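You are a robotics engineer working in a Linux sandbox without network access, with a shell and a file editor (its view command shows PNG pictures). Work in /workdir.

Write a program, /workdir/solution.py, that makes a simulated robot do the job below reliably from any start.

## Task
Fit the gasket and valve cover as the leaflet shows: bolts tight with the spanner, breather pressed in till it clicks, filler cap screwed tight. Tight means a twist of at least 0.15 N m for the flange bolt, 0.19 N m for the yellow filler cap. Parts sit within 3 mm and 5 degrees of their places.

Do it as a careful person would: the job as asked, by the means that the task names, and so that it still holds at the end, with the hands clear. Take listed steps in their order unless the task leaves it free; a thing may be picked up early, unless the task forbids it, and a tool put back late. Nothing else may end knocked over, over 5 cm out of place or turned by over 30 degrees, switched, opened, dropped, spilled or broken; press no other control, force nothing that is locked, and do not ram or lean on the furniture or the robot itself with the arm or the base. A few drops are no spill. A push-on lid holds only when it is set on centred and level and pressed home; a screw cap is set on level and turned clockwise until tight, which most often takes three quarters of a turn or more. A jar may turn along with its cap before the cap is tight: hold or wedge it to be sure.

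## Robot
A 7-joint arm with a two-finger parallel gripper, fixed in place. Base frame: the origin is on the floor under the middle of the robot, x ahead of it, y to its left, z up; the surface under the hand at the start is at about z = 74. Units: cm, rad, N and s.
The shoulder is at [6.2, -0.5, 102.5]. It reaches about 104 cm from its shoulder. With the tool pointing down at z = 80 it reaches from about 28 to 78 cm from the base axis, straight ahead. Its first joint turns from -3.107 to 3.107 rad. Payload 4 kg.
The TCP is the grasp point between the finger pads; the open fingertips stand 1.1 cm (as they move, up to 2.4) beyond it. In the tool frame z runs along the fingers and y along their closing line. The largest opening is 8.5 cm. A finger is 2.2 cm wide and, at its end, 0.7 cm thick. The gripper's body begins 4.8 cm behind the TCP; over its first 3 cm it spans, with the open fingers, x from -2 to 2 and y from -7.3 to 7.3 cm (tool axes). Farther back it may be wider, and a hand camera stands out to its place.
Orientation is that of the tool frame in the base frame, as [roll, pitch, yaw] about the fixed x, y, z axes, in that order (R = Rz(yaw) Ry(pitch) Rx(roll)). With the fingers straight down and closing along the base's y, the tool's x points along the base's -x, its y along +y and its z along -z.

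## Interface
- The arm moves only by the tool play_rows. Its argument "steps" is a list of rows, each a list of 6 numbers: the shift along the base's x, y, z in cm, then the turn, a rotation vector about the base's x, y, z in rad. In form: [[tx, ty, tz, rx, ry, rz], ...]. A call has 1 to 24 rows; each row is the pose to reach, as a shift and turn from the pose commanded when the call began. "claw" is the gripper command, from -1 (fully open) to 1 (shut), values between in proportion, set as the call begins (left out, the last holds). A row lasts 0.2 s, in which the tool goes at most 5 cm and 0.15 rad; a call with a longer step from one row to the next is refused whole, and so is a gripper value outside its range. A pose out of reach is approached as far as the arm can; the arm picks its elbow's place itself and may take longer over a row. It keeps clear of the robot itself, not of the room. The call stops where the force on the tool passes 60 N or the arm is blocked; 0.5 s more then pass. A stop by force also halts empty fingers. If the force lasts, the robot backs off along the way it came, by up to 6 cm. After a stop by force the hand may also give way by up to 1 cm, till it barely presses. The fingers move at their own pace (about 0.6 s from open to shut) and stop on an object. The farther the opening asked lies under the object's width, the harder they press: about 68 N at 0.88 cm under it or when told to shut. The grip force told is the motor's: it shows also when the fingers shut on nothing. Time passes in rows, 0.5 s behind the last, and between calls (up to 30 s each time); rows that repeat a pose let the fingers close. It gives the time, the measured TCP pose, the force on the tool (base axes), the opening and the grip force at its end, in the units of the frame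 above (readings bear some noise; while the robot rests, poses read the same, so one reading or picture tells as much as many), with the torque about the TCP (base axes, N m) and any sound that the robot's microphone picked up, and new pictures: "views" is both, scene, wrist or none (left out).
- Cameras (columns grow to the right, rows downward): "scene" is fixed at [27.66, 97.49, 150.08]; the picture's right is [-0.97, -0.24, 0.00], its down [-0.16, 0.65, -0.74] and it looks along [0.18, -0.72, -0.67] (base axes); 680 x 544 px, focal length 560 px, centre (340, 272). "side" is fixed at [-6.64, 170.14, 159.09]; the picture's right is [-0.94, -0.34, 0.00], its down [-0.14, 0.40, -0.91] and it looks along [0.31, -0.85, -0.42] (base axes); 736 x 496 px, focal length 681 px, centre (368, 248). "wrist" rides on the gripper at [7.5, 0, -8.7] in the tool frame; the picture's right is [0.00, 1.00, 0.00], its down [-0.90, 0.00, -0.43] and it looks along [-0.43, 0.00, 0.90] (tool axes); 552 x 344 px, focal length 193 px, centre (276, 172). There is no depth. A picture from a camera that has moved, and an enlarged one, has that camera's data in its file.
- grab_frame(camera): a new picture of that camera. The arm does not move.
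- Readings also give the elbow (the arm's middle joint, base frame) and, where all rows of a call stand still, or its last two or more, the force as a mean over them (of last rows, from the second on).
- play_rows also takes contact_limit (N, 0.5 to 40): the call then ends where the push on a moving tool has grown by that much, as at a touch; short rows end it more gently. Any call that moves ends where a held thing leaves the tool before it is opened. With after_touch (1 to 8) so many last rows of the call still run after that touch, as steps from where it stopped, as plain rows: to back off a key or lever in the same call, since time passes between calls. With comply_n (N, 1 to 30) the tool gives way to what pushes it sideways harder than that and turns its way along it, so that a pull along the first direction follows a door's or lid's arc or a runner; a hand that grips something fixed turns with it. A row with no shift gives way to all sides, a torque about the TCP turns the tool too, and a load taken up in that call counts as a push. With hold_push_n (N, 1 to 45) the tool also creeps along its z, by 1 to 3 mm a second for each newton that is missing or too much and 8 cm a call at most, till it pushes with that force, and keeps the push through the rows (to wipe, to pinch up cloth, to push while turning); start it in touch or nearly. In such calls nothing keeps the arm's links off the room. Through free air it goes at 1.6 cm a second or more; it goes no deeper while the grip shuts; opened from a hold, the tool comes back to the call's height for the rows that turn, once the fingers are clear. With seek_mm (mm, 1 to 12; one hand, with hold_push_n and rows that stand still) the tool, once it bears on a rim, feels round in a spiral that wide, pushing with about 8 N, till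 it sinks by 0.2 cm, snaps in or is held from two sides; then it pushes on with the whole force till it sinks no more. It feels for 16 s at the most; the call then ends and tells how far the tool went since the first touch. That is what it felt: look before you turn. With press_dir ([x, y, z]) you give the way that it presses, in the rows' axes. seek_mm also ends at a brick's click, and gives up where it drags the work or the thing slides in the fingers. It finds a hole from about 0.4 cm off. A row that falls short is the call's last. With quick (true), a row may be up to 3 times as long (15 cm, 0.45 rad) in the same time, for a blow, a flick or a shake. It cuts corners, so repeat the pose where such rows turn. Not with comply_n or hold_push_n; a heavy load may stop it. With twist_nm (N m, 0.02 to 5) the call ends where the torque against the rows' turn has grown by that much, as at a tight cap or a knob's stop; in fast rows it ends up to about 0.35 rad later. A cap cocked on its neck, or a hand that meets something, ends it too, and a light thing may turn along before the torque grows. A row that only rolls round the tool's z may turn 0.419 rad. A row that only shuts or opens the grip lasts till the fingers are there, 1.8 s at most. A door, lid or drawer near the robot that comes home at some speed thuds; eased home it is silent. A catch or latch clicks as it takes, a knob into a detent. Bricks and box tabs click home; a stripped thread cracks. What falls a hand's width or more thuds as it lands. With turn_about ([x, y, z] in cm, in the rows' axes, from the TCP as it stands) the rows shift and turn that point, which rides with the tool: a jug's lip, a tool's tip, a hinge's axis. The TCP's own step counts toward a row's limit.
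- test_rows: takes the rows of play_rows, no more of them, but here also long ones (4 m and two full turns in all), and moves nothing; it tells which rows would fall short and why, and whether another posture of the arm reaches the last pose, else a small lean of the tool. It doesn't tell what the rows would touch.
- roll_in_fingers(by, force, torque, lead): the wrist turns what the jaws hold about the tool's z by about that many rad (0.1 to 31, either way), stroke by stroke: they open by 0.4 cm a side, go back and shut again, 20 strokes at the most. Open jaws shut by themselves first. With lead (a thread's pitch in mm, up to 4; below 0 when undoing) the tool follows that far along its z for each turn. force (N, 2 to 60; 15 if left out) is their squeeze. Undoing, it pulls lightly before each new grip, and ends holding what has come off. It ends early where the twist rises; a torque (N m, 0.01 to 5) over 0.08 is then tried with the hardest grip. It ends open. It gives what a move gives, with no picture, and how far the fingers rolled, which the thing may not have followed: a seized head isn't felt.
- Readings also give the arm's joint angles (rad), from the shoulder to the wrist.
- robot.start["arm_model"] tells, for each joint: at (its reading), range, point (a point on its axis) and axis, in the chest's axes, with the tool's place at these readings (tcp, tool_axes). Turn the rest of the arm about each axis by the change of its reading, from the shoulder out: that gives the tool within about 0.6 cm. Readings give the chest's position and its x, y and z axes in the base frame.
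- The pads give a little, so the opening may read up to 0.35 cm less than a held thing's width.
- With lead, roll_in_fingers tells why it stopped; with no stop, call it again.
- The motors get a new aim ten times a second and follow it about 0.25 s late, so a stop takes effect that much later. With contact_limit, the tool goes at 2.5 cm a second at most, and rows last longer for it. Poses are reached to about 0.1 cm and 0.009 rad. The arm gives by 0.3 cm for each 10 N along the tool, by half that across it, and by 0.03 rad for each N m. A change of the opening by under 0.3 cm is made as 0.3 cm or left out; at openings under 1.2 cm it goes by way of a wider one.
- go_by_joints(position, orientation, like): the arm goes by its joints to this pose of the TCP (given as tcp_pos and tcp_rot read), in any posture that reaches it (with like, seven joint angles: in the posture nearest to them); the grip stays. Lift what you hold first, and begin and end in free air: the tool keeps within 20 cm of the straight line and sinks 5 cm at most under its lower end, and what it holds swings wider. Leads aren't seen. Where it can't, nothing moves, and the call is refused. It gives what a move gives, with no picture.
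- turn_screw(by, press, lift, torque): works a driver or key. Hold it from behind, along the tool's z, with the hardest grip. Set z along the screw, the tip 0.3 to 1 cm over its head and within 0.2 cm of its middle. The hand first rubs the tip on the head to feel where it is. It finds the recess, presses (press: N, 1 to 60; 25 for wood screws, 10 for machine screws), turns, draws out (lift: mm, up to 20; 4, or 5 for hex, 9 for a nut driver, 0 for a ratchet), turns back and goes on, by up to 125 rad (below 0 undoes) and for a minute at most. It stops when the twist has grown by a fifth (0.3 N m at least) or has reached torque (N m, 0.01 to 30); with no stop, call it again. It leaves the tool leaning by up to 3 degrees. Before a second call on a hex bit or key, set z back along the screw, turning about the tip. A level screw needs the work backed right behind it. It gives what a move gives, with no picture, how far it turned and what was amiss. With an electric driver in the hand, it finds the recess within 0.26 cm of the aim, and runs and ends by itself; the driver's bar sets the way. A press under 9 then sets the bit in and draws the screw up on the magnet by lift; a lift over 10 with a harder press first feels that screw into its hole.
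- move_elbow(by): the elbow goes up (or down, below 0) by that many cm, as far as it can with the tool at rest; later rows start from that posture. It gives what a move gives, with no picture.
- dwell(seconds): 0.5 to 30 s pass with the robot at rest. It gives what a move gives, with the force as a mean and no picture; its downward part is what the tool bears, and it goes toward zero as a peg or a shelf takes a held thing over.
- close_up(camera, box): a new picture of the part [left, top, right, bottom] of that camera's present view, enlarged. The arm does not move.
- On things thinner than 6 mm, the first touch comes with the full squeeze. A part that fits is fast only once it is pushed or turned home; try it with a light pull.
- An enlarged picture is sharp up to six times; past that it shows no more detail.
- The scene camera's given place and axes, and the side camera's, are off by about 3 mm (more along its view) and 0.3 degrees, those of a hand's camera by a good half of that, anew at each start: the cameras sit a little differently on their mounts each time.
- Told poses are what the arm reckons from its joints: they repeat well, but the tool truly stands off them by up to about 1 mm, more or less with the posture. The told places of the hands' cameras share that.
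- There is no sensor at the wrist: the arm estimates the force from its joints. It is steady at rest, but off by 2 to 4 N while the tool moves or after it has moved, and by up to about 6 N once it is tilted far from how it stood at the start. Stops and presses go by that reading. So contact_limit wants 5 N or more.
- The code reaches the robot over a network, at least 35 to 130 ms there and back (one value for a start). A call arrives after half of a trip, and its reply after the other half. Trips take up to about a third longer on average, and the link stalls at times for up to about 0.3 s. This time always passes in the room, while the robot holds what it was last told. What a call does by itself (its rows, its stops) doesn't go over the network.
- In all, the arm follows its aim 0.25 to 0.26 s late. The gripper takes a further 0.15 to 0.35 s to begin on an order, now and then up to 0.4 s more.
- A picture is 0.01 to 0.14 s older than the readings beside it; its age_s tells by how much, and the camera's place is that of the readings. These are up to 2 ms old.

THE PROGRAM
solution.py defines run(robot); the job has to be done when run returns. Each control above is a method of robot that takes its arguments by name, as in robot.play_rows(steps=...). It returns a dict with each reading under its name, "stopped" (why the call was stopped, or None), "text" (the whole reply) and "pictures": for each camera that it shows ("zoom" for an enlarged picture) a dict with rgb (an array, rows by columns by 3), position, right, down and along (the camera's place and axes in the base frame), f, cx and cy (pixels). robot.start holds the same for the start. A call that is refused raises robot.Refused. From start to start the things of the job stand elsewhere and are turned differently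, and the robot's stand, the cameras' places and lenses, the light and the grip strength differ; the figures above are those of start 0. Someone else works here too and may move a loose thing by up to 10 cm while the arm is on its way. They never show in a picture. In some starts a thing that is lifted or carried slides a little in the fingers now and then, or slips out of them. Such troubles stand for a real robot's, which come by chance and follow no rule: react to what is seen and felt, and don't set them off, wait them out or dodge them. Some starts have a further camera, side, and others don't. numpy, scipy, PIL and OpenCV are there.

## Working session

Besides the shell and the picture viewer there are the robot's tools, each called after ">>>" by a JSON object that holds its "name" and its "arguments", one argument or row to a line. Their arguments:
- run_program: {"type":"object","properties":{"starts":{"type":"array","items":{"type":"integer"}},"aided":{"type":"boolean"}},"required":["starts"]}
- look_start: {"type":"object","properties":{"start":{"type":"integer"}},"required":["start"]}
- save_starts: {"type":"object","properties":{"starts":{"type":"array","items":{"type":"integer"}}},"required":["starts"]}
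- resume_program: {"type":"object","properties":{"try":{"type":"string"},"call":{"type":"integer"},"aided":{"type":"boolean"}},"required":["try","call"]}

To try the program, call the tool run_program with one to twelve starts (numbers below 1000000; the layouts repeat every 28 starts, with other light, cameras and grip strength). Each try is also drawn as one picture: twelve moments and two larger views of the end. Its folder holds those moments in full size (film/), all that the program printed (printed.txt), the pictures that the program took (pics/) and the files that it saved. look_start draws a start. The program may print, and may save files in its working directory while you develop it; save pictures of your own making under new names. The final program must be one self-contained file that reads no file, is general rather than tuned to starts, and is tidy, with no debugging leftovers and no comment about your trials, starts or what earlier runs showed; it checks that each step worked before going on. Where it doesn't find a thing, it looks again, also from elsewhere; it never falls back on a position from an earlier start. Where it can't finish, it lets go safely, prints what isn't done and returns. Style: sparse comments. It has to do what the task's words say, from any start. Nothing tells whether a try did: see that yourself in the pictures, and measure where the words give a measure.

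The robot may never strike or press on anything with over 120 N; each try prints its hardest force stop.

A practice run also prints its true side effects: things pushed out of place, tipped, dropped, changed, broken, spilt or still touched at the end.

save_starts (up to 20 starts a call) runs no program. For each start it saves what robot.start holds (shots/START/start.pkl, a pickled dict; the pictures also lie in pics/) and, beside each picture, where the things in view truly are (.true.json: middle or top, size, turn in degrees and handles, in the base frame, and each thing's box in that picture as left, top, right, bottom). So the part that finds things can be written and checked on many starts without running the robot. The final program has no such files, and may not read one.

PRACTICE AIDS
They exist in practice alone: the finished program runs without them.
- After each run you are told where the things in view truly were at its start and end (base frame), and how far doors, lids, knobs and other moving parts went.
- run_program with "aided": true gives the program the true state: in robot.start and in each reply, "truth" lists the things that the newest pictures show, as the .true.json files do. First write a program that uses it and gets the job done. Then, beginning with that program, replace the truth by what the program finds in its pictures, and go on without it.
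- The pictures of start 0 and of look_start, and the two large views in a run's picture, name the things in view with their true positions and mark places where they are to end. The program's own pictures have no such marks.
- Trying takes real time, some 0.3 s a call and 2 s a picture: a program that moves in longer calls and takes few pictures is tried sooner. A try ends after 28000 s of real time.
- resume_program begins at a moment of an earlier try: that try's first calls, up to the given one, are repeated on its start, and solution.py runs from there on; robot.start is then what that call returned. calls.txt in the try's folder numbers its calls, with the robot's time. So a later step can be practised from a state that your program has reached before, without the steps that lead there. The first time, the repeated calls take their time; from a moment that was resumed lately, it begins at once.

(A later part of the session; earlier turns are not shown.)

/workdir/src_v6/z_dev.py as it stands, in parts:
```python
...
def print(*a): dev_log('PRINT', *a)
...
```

```bash
cd /workdir && cat src/c_fit.py
```

```text
# ---------------------------------------------------------------- fitting shapes to pictures

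def circle(centre, radius, n=32, axis=2):
    a = np.arange(n) * 2 * np.pi / n
    return np.roll(np.column_stack([np.cos(a), np.sin(a), 0 * a]), axis + 1, 1) * radius + centre


def cuboid(low, high, bevel=0.0):
    corners = np.stack(np.meshgrid(*zip(low, high)), -1).reshape(-1, 3).astype(float)
    if not bevel:
        return corners
    inward = np.sign(corners.mean(0) - corners) * bevel
    outs = unit([[1, 0, 0], [0, 1, 0], [0, 0, 1], [1, 1, 0], [1, 0, 1], [0, 1, 1], [1, 1, 1]])
    return np.vstack([corners + inward * (1 - out) for out in outs])


def post(x, y, profile, n=32):
    """An upright solid of revolution from (height, radius) pairs."""
    return np.vstack([circle([x, y, z], r, n) for z, r in profile])


def rod(profile, n=32):
    """A solid of revolution round x from (x, radius) pairs."""
    return np.vstack([circle([x, 0, 0], r, n, 0) for x, r in profile])


class Shape:
    """Convex pieces that stand out by cue, and the rims of holes that stand out by rim_cue."""

    def __init__(self, pieces=(), cue=None, rims=(), rim_cue=None):
        self.pieces, self.cue, self.rims, self.rim_cue = list(pieces), cue, list(rims), rim_cue
        self.points = np.vstack(self.pieces + self.rims)
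        self.middle = (self.points.min(0) + self.points.max(0)) / 2

    def placed(self, pose):
        return [pose(piece) for piece in self.pieces]

    def moved(self, pose):
        return Shape(self.placed(pose), self.cue, [pose(rim) for rim in self.rims], self.rim_cue)


def shadow(view, pieces, grow=0):
    """The part of the picture that convex pieces cover."""
    mask = np.zeros(view.rgb.shape[:2], np.uint8)
    for piece in pieces:
        uv = np.clip(view.project(piece), -2e4, 2e4)
        cv2.fillConvexPoly(mask, cv2.convexHull(np.round(uv * 16).astype(np.int32)), 1, shift=4)
    return cv2.dilate(mask, np.ones((2 * grow + 1,) * 2, np.uint8)) > 0


def sample(image, uv):
    """Values of a picture at a grid of places, which has two axes before the last."""
    uv = uv.astype(np.float32)
    return cv2.remap(image, uv[..., 0], uv[..., 1], cv2.INTER_LINEAR, borderMode=cv2.BORDER_REPLICATE)


def lookup(mask, uv):
    at = np.clip(np.round(uv), 0, np.array(mask.shape[1::-1]) - 1).astype(int)
    return mask[at[..., 1], at[..., 0]]


def outline(view, pose, pieces):
    """Points on the outline of the pieces, and the outward normals in the picture."""
    points, normals = [], []
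    for piece in pieces:
        uv = view.project(pose(piece))
        loop = cv2.convexHull(uv.astype(np.float32), returnPoints=False)[:, 0]
        loop = np.r_[loop, loop[0]]
        sides = np.diff(uv[loop], axis=0)
        run = np.r_[0, np.cumsum(np.linalg.norm(sides, axis=1) + 1e-9)]
        n = int(np.clip(run[-1] / 4, 14, 300))
        at = (np.arange(n) + 0.5) * run[-1] / n
        points.append(np.column_stack([np.interp(at, run, piece[loop, k]) for k in range(3)]))
        normals.append(unit(sides[np.searchsorted(run, at) - 1][:, ::-1] * [1, -1] + 1e-9))
    points, normals = np.vstack(points), np.vstack(normals)
    uv, body = view.project(pose(points)), shadow(view, [pose(piece) for piece in pieces])
    keep = view.inside(uv, 2) & ~lookup(body, uv + 2 * normals) & ~lookup(body, uv + 4 * normals)
    return points[keep], normals[keep]


class Edges:
    """Where a picture shows an edge near each outline point."""

    def __init__(self, view, image, pose, pieces, reach, hidden):
        points, normals = outline(view, pose, pieces)
        keep = ~lookup(hidden, view.project(pose(points)))
        self.view, self.points, self.normals = view, points[keep], normals[keep]
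        self.found, self.weight, self.scale = np.zeros((0, 2)), np.zeros(0), 1.0
        if not keep.any():
            return
        world = pose(self.points)
        uv = view.project(world)
        self.scale = view.f / np.median((world - view.pose.p) @ view.pose.R[:, 2])
        span = float(np.clip(reach * self.scale, 2.5, 60))
        side = self.normals[:, None, ::-1] * [1, -1]

        def across(picture, middle, along):
            line = middle[:, None] + along[:, None] * self.normals[:, None]
            return sum(sample(picture, line + k * side).astype(np.float32) for k in (-1.5, -0.5, 0.5, 1.5)) / 4

        along = np.arange(-np.ceil(span) - 3, np.ceil(span) + 3.1, 0.5)
        profile = across(image, uv, along)
        fall, drop = (profile[:, 6 - k:len(along) - 6 - k] - profile[:, 6 + k:len(along) - 6 + k] for k in (2, 5))
        if profile.ndim == 3:
            fall, drop = np.linalg.norm(fall, axis=2), np.linalg.norm(drop, axis=2)
        along, fall = along[7:-7], fall + 0.5 * drop
        peak = (fall[:, 1:-1] >= fall[:, :-2]) & (fall[:, 1:-1] > fall[:, 2:])
        liking = peak * np.sqrt(np.maximum(fall[:, 1:-1], 0)) * np.exp(-0.4 * (along / span) ** 2)
        rows, best = np.arange(len(uv)), liking.argmax(1)
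        self.found = uv + along[best, None] * self.normals
        self.weight = np.clip(drop[rows, best + 1], 0, 1) ** 2 * (liking.max(1) > 0)

        # The edge lies where half of the outer colour is mixed in, whatever the shading inside.
        colours = across(view.rgb, self.found, np.arange(-3.25, 3.3, 0.5))
        inner, outer = colours[:, :2].mean(1), colours[:, -2:].mean(1)
        tone = unit(inner + 3)
        axis = outer - inner - 0.95 * tone * np.sum((outer - inner) * tone, 1, keepdims=True)
        mix = np.einsum("nkc,nc->nk", colours - inner[:, None], axis)
        mix /= np.sum((outer - inner) * axis, 1, keepdims=True) + 1e-3
        self.found += np.clip(3.5 - 0.5 * np.clip(mix, 0, 1).sum(1, keepdims=True), -1.5, 1.5) * self.normals

    def misses(self, pose):
        return np.sum((self.view.project(pose(self.points)) - self.found) * self.normals, 1)


def nudge(x):
    return Pose(x[:3], rot(x[3:]))


class Fit:
    """The pose of a shape in some views; freedom is how far it may be off along and round its own axes.

    quality is the share of the outline that lies on an edge.
    """

    def __init__(self, views, shape, guess, freedom, reach=0.5, hiding=(), finest=0.05):
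        freedom = np.array(freedom, float)
        free = np.flatnonzero(freedom)
        layers = []
        for view in views:
            hidden = shadow(view, list(hiding) + finger_pieces(view.opening, view.tool), 4)
            if shape.cue is finger_cue:
                hidden[:] = False
            layers += [(view, cue(view.rgb).astype(np.float32), pieces, hidden)
                       for cue, pieces in ((shape.cue, shape.pieces), (shape.rim_cue, shape.rims)) if cue]
        x = np.zeros(6)
        for r in np.geomspace(reach, finest, 6):
            self.edges = [Edges(view, image, guess * nudge(x), pieces, r, hidden)
                          for view, image, pieces, hidden in layers]
            weight = np.concatenate([e.weight for e in self.edges])
            spread = np.concatenate([np.full(len(e.weight), max(0.3 * r * e.scale, 0.5)) for e in self.edges])
            for _ in range(4):
                miss = self.misses(guess * nudge(x)) / spread
                J = np.column_stack([(self.misses(guess * nudge(x + 1e-4 * np.eye(6)[k])) / spread - miss) / 1e-4
                                     for k in free])
                w = 0.25 * weight / (1 + miss ** 2 / 2) ** 2
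                stiff = freedom[free] ** -2.0
                x[free] -= np.linalg.solve(J.T @ (w[:, None] * J) + np.diag(stiff), J.T @ (w * miss) + stiff * x[free])
        self.pose = guess * nudge(x)
        on_edge = (np.abs(self.misses(self.pose)) < 2.5 * spread) & (weight > 0.2)
        self.quality = on_edge.sum() / max(len(on_edge), 20)
        dev_fit(self, views)  # DEV

    def misses(self, pose):
        return np.concatenate([e.misses(pose) for e in self.edges])


def spot(view, shape, rest, cue, area, hiding=(), count=1):
    """Likely poses of a shape that lies as rest says, anywhere in area (frame, half sizes), best first."""
    frame, half = area
    pieces = shape.placed(rest)
    low, high = np.vstack(pieces).min(0), np.vstack(pieces).max(0)
    middle, size = (low + high) / 2, np.linalg.norm((high - low)[:2])
    step = 0.25 if size > 20 else 0.1
    frame = frame.at_height(middle[2] + 0.2 * (high[2] - low[2]))
    xs, ys = (np.arange(-round(h / step), round(h / step) + 1) * step for h in half)
    uv = view.project(frame(np.stack(np.meshgrid(xs, ys, [0]), -1)[:, :, 0]))
    image = cue(view.rgb) * ~shadow(view, list(hiding) + finger_pieces(view.opening, view.tool), 2)
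    plan = sample(image.astype(np.float32), uv) * view.inside(uv)
    n = int(size / 2 / step) + 7
    angles = np.arange(0, 2 * np.pi, min(0.17, 4 * step / size))
    best, turn = np.full(plan.shape, -1.0), np.zeros(plan.shape)
    for angle in angles:
        body = np.zeros((2 * n + 1,) * 2, np.uint8)
        for piece in pieces:
            xy = ((piece - middle) @ rot(Z * angle).T)[:, :2] / step + n
            cv2.fillConvexPoly(body, cv2.convexHull(np.round(xy * 16).astype(np.int32)), 1, shift=4)
        ring = cv2.dilate(body, cv2.getStructuringElement(cv2.MORPH_ELLIPSE, (11, 11))) - body
        score = cv2.filter2D(plan, -1, body / body.sum() - ring / ring.sum(), borderType=cv2.BORDER_CONSTANT)
        turn[score > best], best = angle, np.maximum(best, score)
    found = []
    for _ in range(count):
        _, score, _, (col, row) = cv2.minMaxLoc(best)
        pose = frame * flat([xs[col], ys[row], middle[2] - frame.p[2]], turn[row, col]) * Pose(-middle) * rest
        found.append((score, pose))
        xy = ((np.vstack(pieces) - middle) @ rot(Z * turn[row, col]).T)[:, :2] / step + (col, row)
        cv2.fillConvexPoly(best, cv2.convexHull(np.round(xy).astype(np.int32)), -1)
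    return found
```

```bash
cd /workdir && cat dev/lg.sh; grep -n "MARK\|TROUBLE\|grasp" runs/032_start87/log.txt | cut -c1-170 | head -30
```

```text
#!/bin/bash
# lg.sh RUN_START fromMark toMark [pattern]
n=${1%_*}; s=${1#*_}; f=$(ls -d /workdir/runs/$(printf %03d $n)_start$s /workdir/runs/$(printf %03d $n)_start${s}_* 2>/dev/null | head -1)/log.txt
sed -n "/^MARK $2 /,/^MARK $3 /p" $f | grep -E "${4:-^(#|MARK)}" | cut -c1-${W:-200}
1:MARK 0 0 find the cylinder head cpu 1
26:MARK 1 21 find the parts cpu 3
42:MARK 2 29 lay the gasket cpu 35
54:38 101.1 play {'claw': 0.29} [53.3, -4.3, 87.78] [-3.138, -0.595, -0.096] F [0.0, 0.8, -0.7] T [-0.28, -0.11, 0.02] o 2.95 0.2  ['mean force: [-0.11, 0.85, -0.75]'] gr
57:# grasp gasket 0 0 3.0 <[-4.72, 4.3, 2.29] [127.3, -127.3, 0.0]>
58:PIC 24 wrist ['pictures', 'confirm', 'grasp', 'take']
59:PIC 25 wrist ['pictures', 'confirm', 'grasp', 'take']
61:43 114.3 play {'contact_limit': 10} [61.3, -1.17, 77.69] [3.14, 0.002, -1.571] F [0.1, -0.1, 1.6] T [0.01, 0.17, 0.09] o 2.95 0.1   settle/grasp q [-0.009, 0.866, 0.02
62:44 115.9 play {'claw': 0.76} [61.3, -1.17, 77.71] [3.14, 0.002, -1.571] F [0.1, -0.1, 1.8] T [-0.04, 0.15, 0.12] o 1.33 19.0  ['mean force: [0.09, -0.09, 1.66]'] grip/
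63:45 118.3 play {'contact_limit': 25} [61.31, -1.19, 81.68] [3.142, 0.002, -1.571] F [-0.3, 0.5, -1.8] T [0.0, -0.02, 0.16] o 1.33 18.7   lift/grasp q [-0.005, 0.803, 0.
86:MARK 3 64 lay the cover cpu 38
97:71 172.2 play {'claw': -0.46} [67.03, 41.61, 89.91] [-2.625, -0.267, 0.592] F [-0.3, 1.5, 0.4] T [-0.35, -0.13, 0.09] o 6.19 0.1  ['mean force: [-0.25, 1.41, 0.41]'] g
100:# grasp cover 12 1.26 6.2 <[0.0, 0.12, 5.98] [114.0, 114.0, -24.2]>
101:PIC 40 wrist ['pictures', 'confirm', 'grasp', 'move_aside']
102:PIC 41 wrist ['pictures', 'confirm', 'grasp', 'move_aside']
105:# TROUBLE lay the cover the cover is no longer where it was
107:MARK 3r 76 lay the cover cpu 54
123:87 234.4 play {'claw': -0.46} [57.26, 53.3, 90.05] [2.625, -0.265, 0.806] F [-1.6, 1.2, -2.3] T [-0.37, -0.62, 0.04] o 6.19 0.1  ['mean force: [-1.58, 1.11, -2.22]'] 
127:# grasp cover 23 2.51 6.2 <[0.0, 0.58, 5.77] [98.9, -98.9, 44.0]>
128:PIC 48 wrist ['pictures', 'confirm', 'grasp', 'move_aside']
129:PIC 49 wrist ['pictures', 'confirm', 'grasp', 'move_aside']
131:93 244.2 play {'contact_limit': 10} [77.96, 54.71, 79.74] [-3.138, -0.834, 1.19] F [-0.2, 0.5, 1.2] T [-0.52, -0.26, 0.15] o 6.19 0.1   settle/grasp q [0.466, 1.414, 
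132:94 246.9 play {'claw': 1.0} [77.93, 54.74, 79.78] [-3.14, -0.838, 1.194] F [0.5, 0.8, 1.7] T [-0.7, 0.29, 0.29] o 4.0 65.8  ['mean force: [-0.47, 0.93, 1.32]'] grip/g
133:95 249.9 play {'contact_limit': 25} [77.26, 54.36, 80.13] [-3.103, -0.806, 1.166] F [-0.8, -0.3, -3.0] T [-0.04, -0.42, 0.08] o 4.0 65.4 stopped in row 6: the arm was
134:96 252.7 play {'contact_limit': 25} [77.2, 54.4, 79.89] [-3.114, -0.812, 1.171] F [-1.1, 2.1, -4.6] T [-0.5, -0.26, -0.13] o 4.0 65.2 stopped in row 6: the arm was bl
135:97 255.6 play {'contact_limit': 25} [77.27, 54.3, 79.94] [-3.098, -0.806, 1.16] F [-1.6, -0.3, -2.8] T [0.06, -0.81, -0.19] o 4.0 65.3 stopped in row 6: the arm was b
136:98 258.5 play {'contact_limit': 25} [77.16, 54.37, 79.88] [-3.107, -0.806, 1.166] F [-0.1, 1.0, -4.3] T [-0.33, -0.17, 0.12] o 4.0 64.8 stopped in row 6: the arm was 
137:99 261.4 play {'contact_limit': 25} [77.14, 54.28, 79.87] [-3.105, -0.805, 1.168] F [-0.4, 0.9, -3.9] T [-0.52, -0.18, 0.0] o 4.0 66.0 stopped in row 6: the arm was b
152:# TROUBLE lay the cover the arm did not reach its pose
164:MARK 3rr 122 lay the cover cpu 93
```

```bash
cd /workdir && sed -n 131,163p runs/032_start87/log.txt | sed 's/stopped in row/row/; s/the arm was blocked[^\[]*/BLK /; s/contact_limit/cl/' | cut -c1-250; grep -c "blocked" runs/032_*/log.txt | tr '\n' ' '; for f in runs/032_*/log.txt; do grep -A8 "# grasp cover" $f | grep "claw': 1.0" | head -1 | awk '{print $6,$7,$8, $(NF-6),$(NF-5),$(NF-4),$(NF-3),$(NF-2),$(NF-1)}'; done
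```

```text
93 244.2 play {'cl': 10} [77.96, 54.71, 79.74] [-3.138, -0.834, 1.19] F [-0.2, 0.5, 1.2] T [-0.52, -0.26, 0.15] o 6.19 0.1   settle/grasp q [0.466, 1.414, -0.082, 0.438, -0.686, 0.745, 1.122]
94 246.9 play {'claw': 1.0} [77.93, 54.74, 79.78] [-3.14, -0.838, 1.194] F [0.5, 0.8, 1.7] T [-0.7, 0.29, 0.29] o 4.0 65.8  ['mean force: [-0.47, 0.93, 1.32]'] grip/grasp q [0.466, 1.414, -0.086, 0.442, -0.688, 0.745, 1.129]
95 249.9 play {'cl': 25} [77.26, 54.36, 80.13] [-3.103, -0.806, 1.166] F [-0.8, -0.3, -3.0] T [-0.04, -0.42, 0.08] o 4.0 65.4 row 6: BLK [0.468, 1.398, -0.073, 0.442, -0.663, 0.785, 1.079]
96 252.7 play {'cl': 25} [77.2, 54.4, 79.89] [-3.114, -0.812, 1.171] F [-1.1, 2.1, -4.6] T [-0.5, -0.26, -0.13] o 4.0 65.2 row 6: BLK [0.466, 1.391, -0.089, 0.469, -0.658, 0.756, 1.094]
97 255.6 play {'cl': 25} [77.27, 54.3, 79.94] [-3.098, -0.806, 1.16] F [-1.6, -0.3, -2.8] T [0.06, -0.81, -0.19] o 4.0 65.3 row 6: BLK [0.464, 1.401, -0.091, 0.438, -0.644, 0.784, 1.072]
98 258.5 play {'cl': 25} [77.16, 54.37, 79.88] [-3.107, -0.806, 1.166] F [-0.1, 1.0, -4.3] T [-0.33, -0.17, 0.12] o 4.0 64.8 row 6: BLK [0.464, 1.396, -0.101, 0.456, -0.635, 0.766, 1.077]
99 261.4 play {'cl': 25} [77.14, 54.28, 79.87] [-3.105, -0.805, 1.168] F [-0.4, 0.9, -3.9] T [-0.52, -0.18, 0.0] o 4.0 66.0 row 6: BLK [0.461, 1.396, -0.11, 0.454, -0.625, 0.771, 1.077]
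100 264.5 play {} [75.26, 53.34, 81.51] [-2.983, -0.691, 1.084] F [0.2, 0.4, -3.8] T [0.05, -0.25, 0.3] o 4.0 65.6 row 8: BLK [0.475, 1.419, -0.061, 0.276, -0.543, 1.019, 0.86]
101 266.5 play {} [74.97, 53.14, 81.66] [-2.978, -0.67, 1.079] F [0.2, 0.6, -4.1] T [-0.02, -0.2, 0.19] o 4.0 65.6 row 7: BLK [0.476, 1.426, -0.07, 0.244, -0.508, 1.054, 0.826]
102 268.4 play {} [75.01, 53.23, 81.39] [-2.975, -0.681, 1.079] F [-0.3, 1.2, -4.2] T [-0.11, -0.54, 0.03] o 4.0 65.8 row 7: BLK [0.471, 1.421, -0.099, 0.271, -0.494, 1.028, 0.843]
103 270.4 play {} [74.91, 53.25, 81.46] [-2.971, -0.676, 1.078] F [-1.0, 0.7, -3.6] T [-0.06, -0.53, -0.2] o 4.0 65.4 row 7: BLK [0.471, 1.435, -0.113, 0.236, -0.471, 1.052, 0.827]
104 272.4 play {} [74.97, 53.07, 81.49] [-2.965, -0.669, 1.073] F [-0.1, 0.5, -5.7] T [-0.14, -0.35, 0.05] o 4.0 65.7 row 7: BLK [0.469, 1.443, -0.126, 0.209, -0.452, 1.073, 0.812]
105 275.5 go_b {} [72.64, 34.37, 96.78] [3.099, -0.464, 0.761] F [-0.4, -0.1, -6.0] T [-0.39, -0.04, 0.12] o 4.0 64.9   swing/go q [0.349, 0.829, -0.195, 0.965, 0.059, 0.899, 0.278]
106 277.9 go_b {} [68.35, 14.63, 97.92] [2.819, -0.513, 0.613] F [-0.5, 2.2, -5.2] T [-0.29, -0.19, -0.01] o 4.0 64.9   swing/go q [0.147, 0.513, -0.243, 1.599, 0.597, 0.534, -0.239]
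107 280.8 go_b {} [63.82, -5.19, 98.68] [2.787, -0.724, 0.435] F [-0.3, 0.0, -7.7] T [-0.34, -0.17, 0.16] o 4.0 65.4   swing/go q [-0.194, 0.332, -0.115, 2.012, 1.136, 0.021, -0.73]
# refused it found no way there; nothing moved [-0.19, 0.33, -0.12, 2.01, 1.14, 0.02, -0.73] [-0.69, 0.39, 0.0, 1.91, 1.82, -0.51, -1.34]
108 286.3 play {'cl': 25} [64.96, -13.04, 100.19] [2.864, -0.829, 0.309] F [-1.1, 2.3, -7.2] T [-0.39, -0.12, -0.1] o 4.0 64.8   swing/go q [-0.499, 0.367, -0.23, 1.972, 1.311, -0.12, -0.853]
109 292.5 play {'cl': 25} [62.88, -20.4, 100.63] [3.004, -0.865, 0.148] F [-0.7, 1.3, -7.7] T [-0.46, -0.03, -0.16] o 4.0 65.2   swing/go q [-0.714, 0.387, -0.234, 1.93, 1.696, -0.291, -1.206]
110 296.7 play {'cl': 25} [59.5, -25.06, 99.84] [-3.14, -0.836, 0.002] F [-1.4, -0.4, -7.3] T [-0.15, -0.02, 0.04] o 4.0 64.9   swing/go q [-0.787, 0.396, -0.127, 1.899, 1.881, -0.469, -1.391]
111 298.9 play {} [59.64, -25.27, 84.67] [3.138, -0.885, 0.002] F [-4.4, 1.5, 5.2] T [-0.16, -1.19, 0.0] o 4.0 64.1   go/go q [-0.756, 0.735, -0.07, 2.056, 0.958, -0.611, -0.332]
PRINT lay the cover: the arm did not reach its pose
# TROUBLE lay the cover the arm did not reach its pose
112 301.0 play {'cl': 25} [59.43, -25.05, 86.84] [3.14, -0.839, 0.0] F [0.3, -0.2, -6.8] T [-0.3, -0.03, 0.11] o 4.0 63.8   let_go/attempt q [-0.785, 0.665, -0.133, 2.032, 1.086, -0.483, -0.48]
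113 305.6 play {} [59.44, -25.06, 96.86] [3.14, -0.841, 0.0] F [-1.7, 0.2, -7.8] T [-0.15, -0.29, 0.06] o 4.0 64.1   lift/go q [-0.834, 0.452, -0.194, 1.946, 1.691, -0.41, -1.164]
114 308.1 go_b {} [61.68, -4.08, 97.47] [2.883, -0.712, 0.248] F [-1.2, 0.7, -7.5] T [-0.41, -0.13, 0.21] o 4.0 64.6   swing/go q [-0.232, 0.323, -0.244, 2.049, 1.388, 0.152, -1.147]
115 310.4 go_b {} [63.97, 16.98, 98.32] [2.766, -0.632, 0.346] F [0.1, -1.4, -8.4] T [-0.11, -0.07, 0.29] o 4.0 64.9   swing/go q [0.347, 0.476, -0.246, 1.738, 1.093, 0.681, -1.114]
116 312.9 go_b {} [66.22, 37.94, 99.05] [2.845, -0.639, 0.197] F [-0.3, -1.2, -6.9] T [-0.06, -0.16, -0.04] o 4.0 64.7   swing/go q [0.737, 0.794, -0.155, 1.082, 0.843, 1.079, -1.075]
117 316.7 go_b {} [68.51, 58.95, 99.57] [3.136, -0.834, 0.005] F [-0.8, 0.3, -6.5] T [-0.32, -0.22, 0.21] o 4.0 64.9   swing/go q [0.976, 1.25, -0.024, 0.175, 0.728, 1.258, -1.042]
118 319.0 play {} [68.51, 59.15, 84.92] [3.138, -0.861, 0.002] F [-2.3, -0.8, 1.9] T [-0.55, -0.6, 0.1] o 4.0 64.5   go/go q [1.005, 1.307, 0.086, 0.532, 0.796, 0.941, -1.368]
119 321.6 play {} [68.48, 59.15, 84.9] [3.138, -0.864, 0.002] F [-2.2, -1.1, 2.1] T [-0.5, -0.62, 0.08] o 4.0 64.7  ['mean force: [-2.2, -0.98, 2.05]'] go/go q [1.007, 1.306, 0.087, 0.538, 0.798, 0.937, -1.374]
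120 323.1 play {'cl': 8} [68.82, 59.17, 84.62] [3.135, -0.894, 0.002] F [-1.9, -0.5, -5.4] T [-0.22, -0.47, -0.1] o 4.0 64.8 row 4: the force on the tool changed by as much as was asked  let_go/attempt q [1.019, 1.314, 0.119, 0.55, 0.815, 0.918, -1.4
121 324.7 play {'claw': -0.27} [68.83, 59.22, 84.58] [3.136, -0.887, 0.0] F [-2.7, 0.8, -4.9] T [-0.21, -0.42, -0.08] o 5.44 0.0  ['mean force: [-2.24, 0.39, -4.8]'] grip/release q [1.014, 1.318, 0.11, 0.538, 0.808, 0.925, -1.4]
122 327.1 play {'cl': 25} [68.68, 59.29, 88.67] [3.138, -0.885, 0.0] F [-2.7, -0.1, -4.4] T [-0.29, -0.54, -0.03] o 5.44 0.1   release/let_go q [1.012, 1.269, 0.094, 0.515, 0.787, 0.976, -1.339]
runs/032_start84/log.txt:0 runs/032_start85/log.txt:0 runs/032_start86/log.txt:0 runs/032_start87/log.txt:10 runs/032_start88/log.txt:0 runs/032_start89/log.txt:0 runs/032_start90/log.txt:0 runs/032_start91/log.txt:0 runs/032_start92/log.txt:0 runs/032_start93/log.txt:3 runs/032_start94/log.txt:5 runs/032_start95/log.txt:0 [69.07, 46.24, 80.0] [0.478, 1.248, -0.066, 0.574, -0.321, 1.098,
[58.05, 62.91, 79.17] [0.965, 1.267, 0.007, 0.552, 0.265, 0.976,
[70.97, 35.21, 79.96] [0.45, 1.241, 0.0, 0.506, -0.108, 1.297,
[77.93, 54.74, 79.78] [0.466, 1.414, -0.086, 0.442, -0.688, 0.745,
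[67.77, 51.68, 80.01] [0.592, 1.262, 0.017, 0.534, -0.344, 1.052,
[52.82, 65.76, 79.93] [0.852, 1.255, 0.014, 0.555, -0.332, 1.023,
[67.78, 36.77, 79.95] [0.569, 1.136, 0.012, 0.745, 0.066, 1.14,
[66.74, 45.37, 79.96] [0.543, 1.194, -0.059, 0.646, -0.159, 1.103,
[74.44, 41.05, 79.98] [0.593, 1.312, 0.061, 0.37, 0.063, 1.204,
[75.83, 49.14, 79.18] [0.698, 1.271, 0.016, 0.607, 0.309, 0.77,
[58.26, 48.93, 80.0] [0.707, 1.134, -0.028, 0.75, -0.059, 1.143,
```

```bash
cd /workdir && n=$(grep -n "blocked" runs/032_start93/log.txt | head -1 | cut -d: -f1); sed -n "$((n-26)),$((n+6))p" runs/032_start93/log.txt | grep -v ^PIC | sed 's/stopped in row/row/; s/the arm was blocked[^\[]*/BLK /; s/contact_limit/cl/; s/ q \[.*//; s/\[.mean force[^]]*\].\]//' | cut -c1-200
```

```text
# stroke [253.25, 230.0] [-0.05, 0.23, 0.26, 0.41, 0.26, 0.32, 0.39, 0.63, 0.69]
595 1874.2 play {} [67.75, 28.62, 88.26] [3.11, 0.677, -2.072] F [-2.4, -1.5, -1.2] T [-0.02, -0.01, -0.36] o 1.01 75.3   stroke/tighten
596 1876.0 play {} [67.8, 28.71, 88.1] [3.11, 0.642, -2.074] F [-16.3, -22.6, 2.3] T [-0.7, 0.26, -0.22] o 1.05 76.0   tighten/f
# sight 0.85
# follow <[-0.16, 0.02, -0.13] [-0.2, 1.0, 0.2]> spa?
598 1879.7 play {} [68.03, 30.21, 88.43] [3.117, 0.656, -2.056] F [-1.8, -2.9, 1.2] T [-0.01, -0.09, -0.27] o 1.05 75.4   tighten/f
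# sight 0.85
# follow <[0.01, -0.0, 0.02] [0.1, -0.4, -0.0]> spa?
# hex [0.13, 0.05, 0.88] [258.45, 259.47]
600 1881.0 play {'cl': 10} [67.84, 29.88, 88.45] [3.11, 0.663, -2.042] F [-1.1, -2.2, 1.8] T [-0.16, 0.05, -0.37] o 1.05 75.3   settle/steer
601 1882.8 play {'cl': 10} [67.75, 29.57, 88.49] [3.112, 0.672, -2.035] F [1.4, -2.1, 0.7] T [-0.04, 0.37, -0.19] o 1.05 75.5 row 6: the force on the tool changed by as much as was asked  engage/tight
# engage 0 [-1.03, -0.01, 0.05] [1.4, -2.1, 0.7]
602 1887.8 play {'cl': 20} [67.71, 29.29, 88.41] [3.108, 0.66, -2.035] F [0.8, -2.5, 0.0] T [0.05, 0.23, -0.19] o 1.05 76.0   engage/tighten
603 1889.4 play {'cl': 10} [67.61, 28.53, 88.32] [3.117, 0.653, -2.039] F [0.6, -1.7, 0.6] T [0.07, 0.05, -0.15] o 1.05 75.6   engage/tighten
# engage 0.2 [0.03, 0.04, -0.06] [0.6, -1.7, 0.6]
604 1890.5 play {'twist_nm': 0.8} [67.8, 28.47, 88.24] [3.115, 0.651, -2.103] F [-4.4, -0.6, 0.5] T [-0.33, -0.04, 0.21] o 1.05 75.9   stroke/tighten
605 1891.7 play {'twist_nm': 0.8} [67.99, 28.37, 88.24] [3.112, 0.651, -2.182] F [-2.7, 1.1, 0.2] T [-0.37, 0.07, 0.54] o 1.07 75.9   stroke/tighten
606 1892.9 play {'twist_nm': 0.8} [68.29, 28.15, 88.22] [3.11, 0.651, -2.264] F [-6.1, -0.8, 1.7] T [-0.1, 0.06, 0.52] o 1.07 75.5   stroke/tighten
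# stroke [244.74, 230.0] [0.38, 0.67, 0.73]
607 1894.1 play {} [68.28, 28.17, 88.25] [3.11, 0.651, -2.217] F [-4.0, -0.8, 0.9] T [-0.08, -0.15, -0.34] o 1.05 75.6   stroke/tighten
608 1895.8 play {} [68.37, 28.28, 88.1] [3.112, 0.618, -2.22] F [-19.9, -22.0, 3.6] T [-0.54, 0.22, 0.12] o 1.05 75.9   tighten/f
609 1896.8 play {} [68.37, 28.29, 89.16] [3.101, 0.619, -2.225] F [-13.7, -17.6, -7.1] T [-0.35, 0.32, -0.15] o 1.05 75.5   tighten/f
MARK 9 609 tighten bolt 2 cpu 83
# swing [0.64, 0.06, 4.8, 3.58]
610 1899.0 go_b {} [68.99, 27.7, 90.75] [2.866, 0.553, -2.29] F [-4.5, -1.6, 6.7] T [-0.24, 0.0, -0.02] o 1.05 75.4 BLK ['stopped: the arm was blocked; the commanded pose is now the measured one'] swi
PRINT tighten bolt 2: the arm was stopped on its way: BLK 
# TROUBLE tighten bolt 2 the arm was stopped on its way: BLK 
611 1900.9 play {'cl': 25} [69.02, 27.79, 93.31] [2.866, 0.558, -2.286] F [1.2, -2.2, 0.5] T [0.03, 0.45, -0.2] o 1.05 75.6   let_go/attempt
612 1903.6 go_b {} [61.83, 6.4, 92.49] [2.929, 0.552, -1.899] F [1.4, -0.9, -0.5] T [-0.06, 0.27, -0.26] o 1.05 75.6   swing/go
613 1906.1 go_b {} [54.55, -14.91, 91.68] [3.14, 0.599, -1.573] F [0.5, -0.1, -0.1] T [-0.15, 0.29, -0.2] o 1.05 75.7   swing/go
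614 1907.7 play {} [54.54, -14.85, 81.69] [3.138, 0.599, -1.573] F [0.6, -2.2, 0.6] T [0.07, 0.24, -0.05] o 1.05 75.8   go/go
```

```bash
cd /workdir && python3 - <<'E'
import re,glob,numpy as np
# forces at the relax step and at the draw-off after each stroke
rows=[]
for f in sorted(glob.glob('runs/032_*/log.txt')):
    L=open(f).read().split('\n')
    for i,l in enumerate(L):
        if l.startswith('# stroke'):
            def P(s):
                m=re.findall(r'\[([-\d., e]+)\]',s); return [np.array(eval(x)) for x in m[:4]]
            a,b,c=P(L[i-1]),P(L[i+1]),P(L[i+2])
            tw=eval(l[l.rindex('['):])[-1]
            rows.append((f[14:16],tw,np.linalg.norm(a[2]),np.linalg.norm(b[2]),np.linalg.norm(c[2]),np.linalg.norm(c[0]-b[0])))
import collections
R=np.array([r[1:] for r in rows]);print(len(R))
for r in sorted(rows,key=lambda r:-r[3])[:14]: print(r[0],np.round(r[1:],2))
print(np.percentile(R,[10,50,90,99],axis=0).round(2))
E
```

```text
98
95 [0.18 4.05 4.94 2.18 1.7 ]
93 [ 0.78  7.    4.93 20.52  0.16]
86 [0.7  6.62 4.62 1.85 1.79]
95 [0.85 4.22 4.58 2.9  1.7 ]
93 [ 0.64  7.78  4.49 19.91  0.13]
93 [ 0.73  6.38  4.18 29.88  0.21]
95 [0.64 5.83 4.14 2.82 1.76]
92 [0.46 1.36 3.61 1.7  1.77]
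93 [0.6  6.74 3.42 2.18 1.74]
94 [0.66 4.92 3.41 3.31 1.84]
89 [0.4  3.92 3.3  1.63 1.69]
86 [0.8  4.4  3.28 1.05 1.68]
89 [0.72 4.84 3.16 2.21 1.81]
93 [0.62 5.3  3.15 1.24 1.69]
[[ 0.06  1.6   0.89  0.92  1.69]
 [ 0.62  4.03  2.06  1.88  1.75]
 [ 0.8   6.4   3.34  3.48  1.81]
 [ 0.89  7.66  4.93 28.02  1.85]]
```

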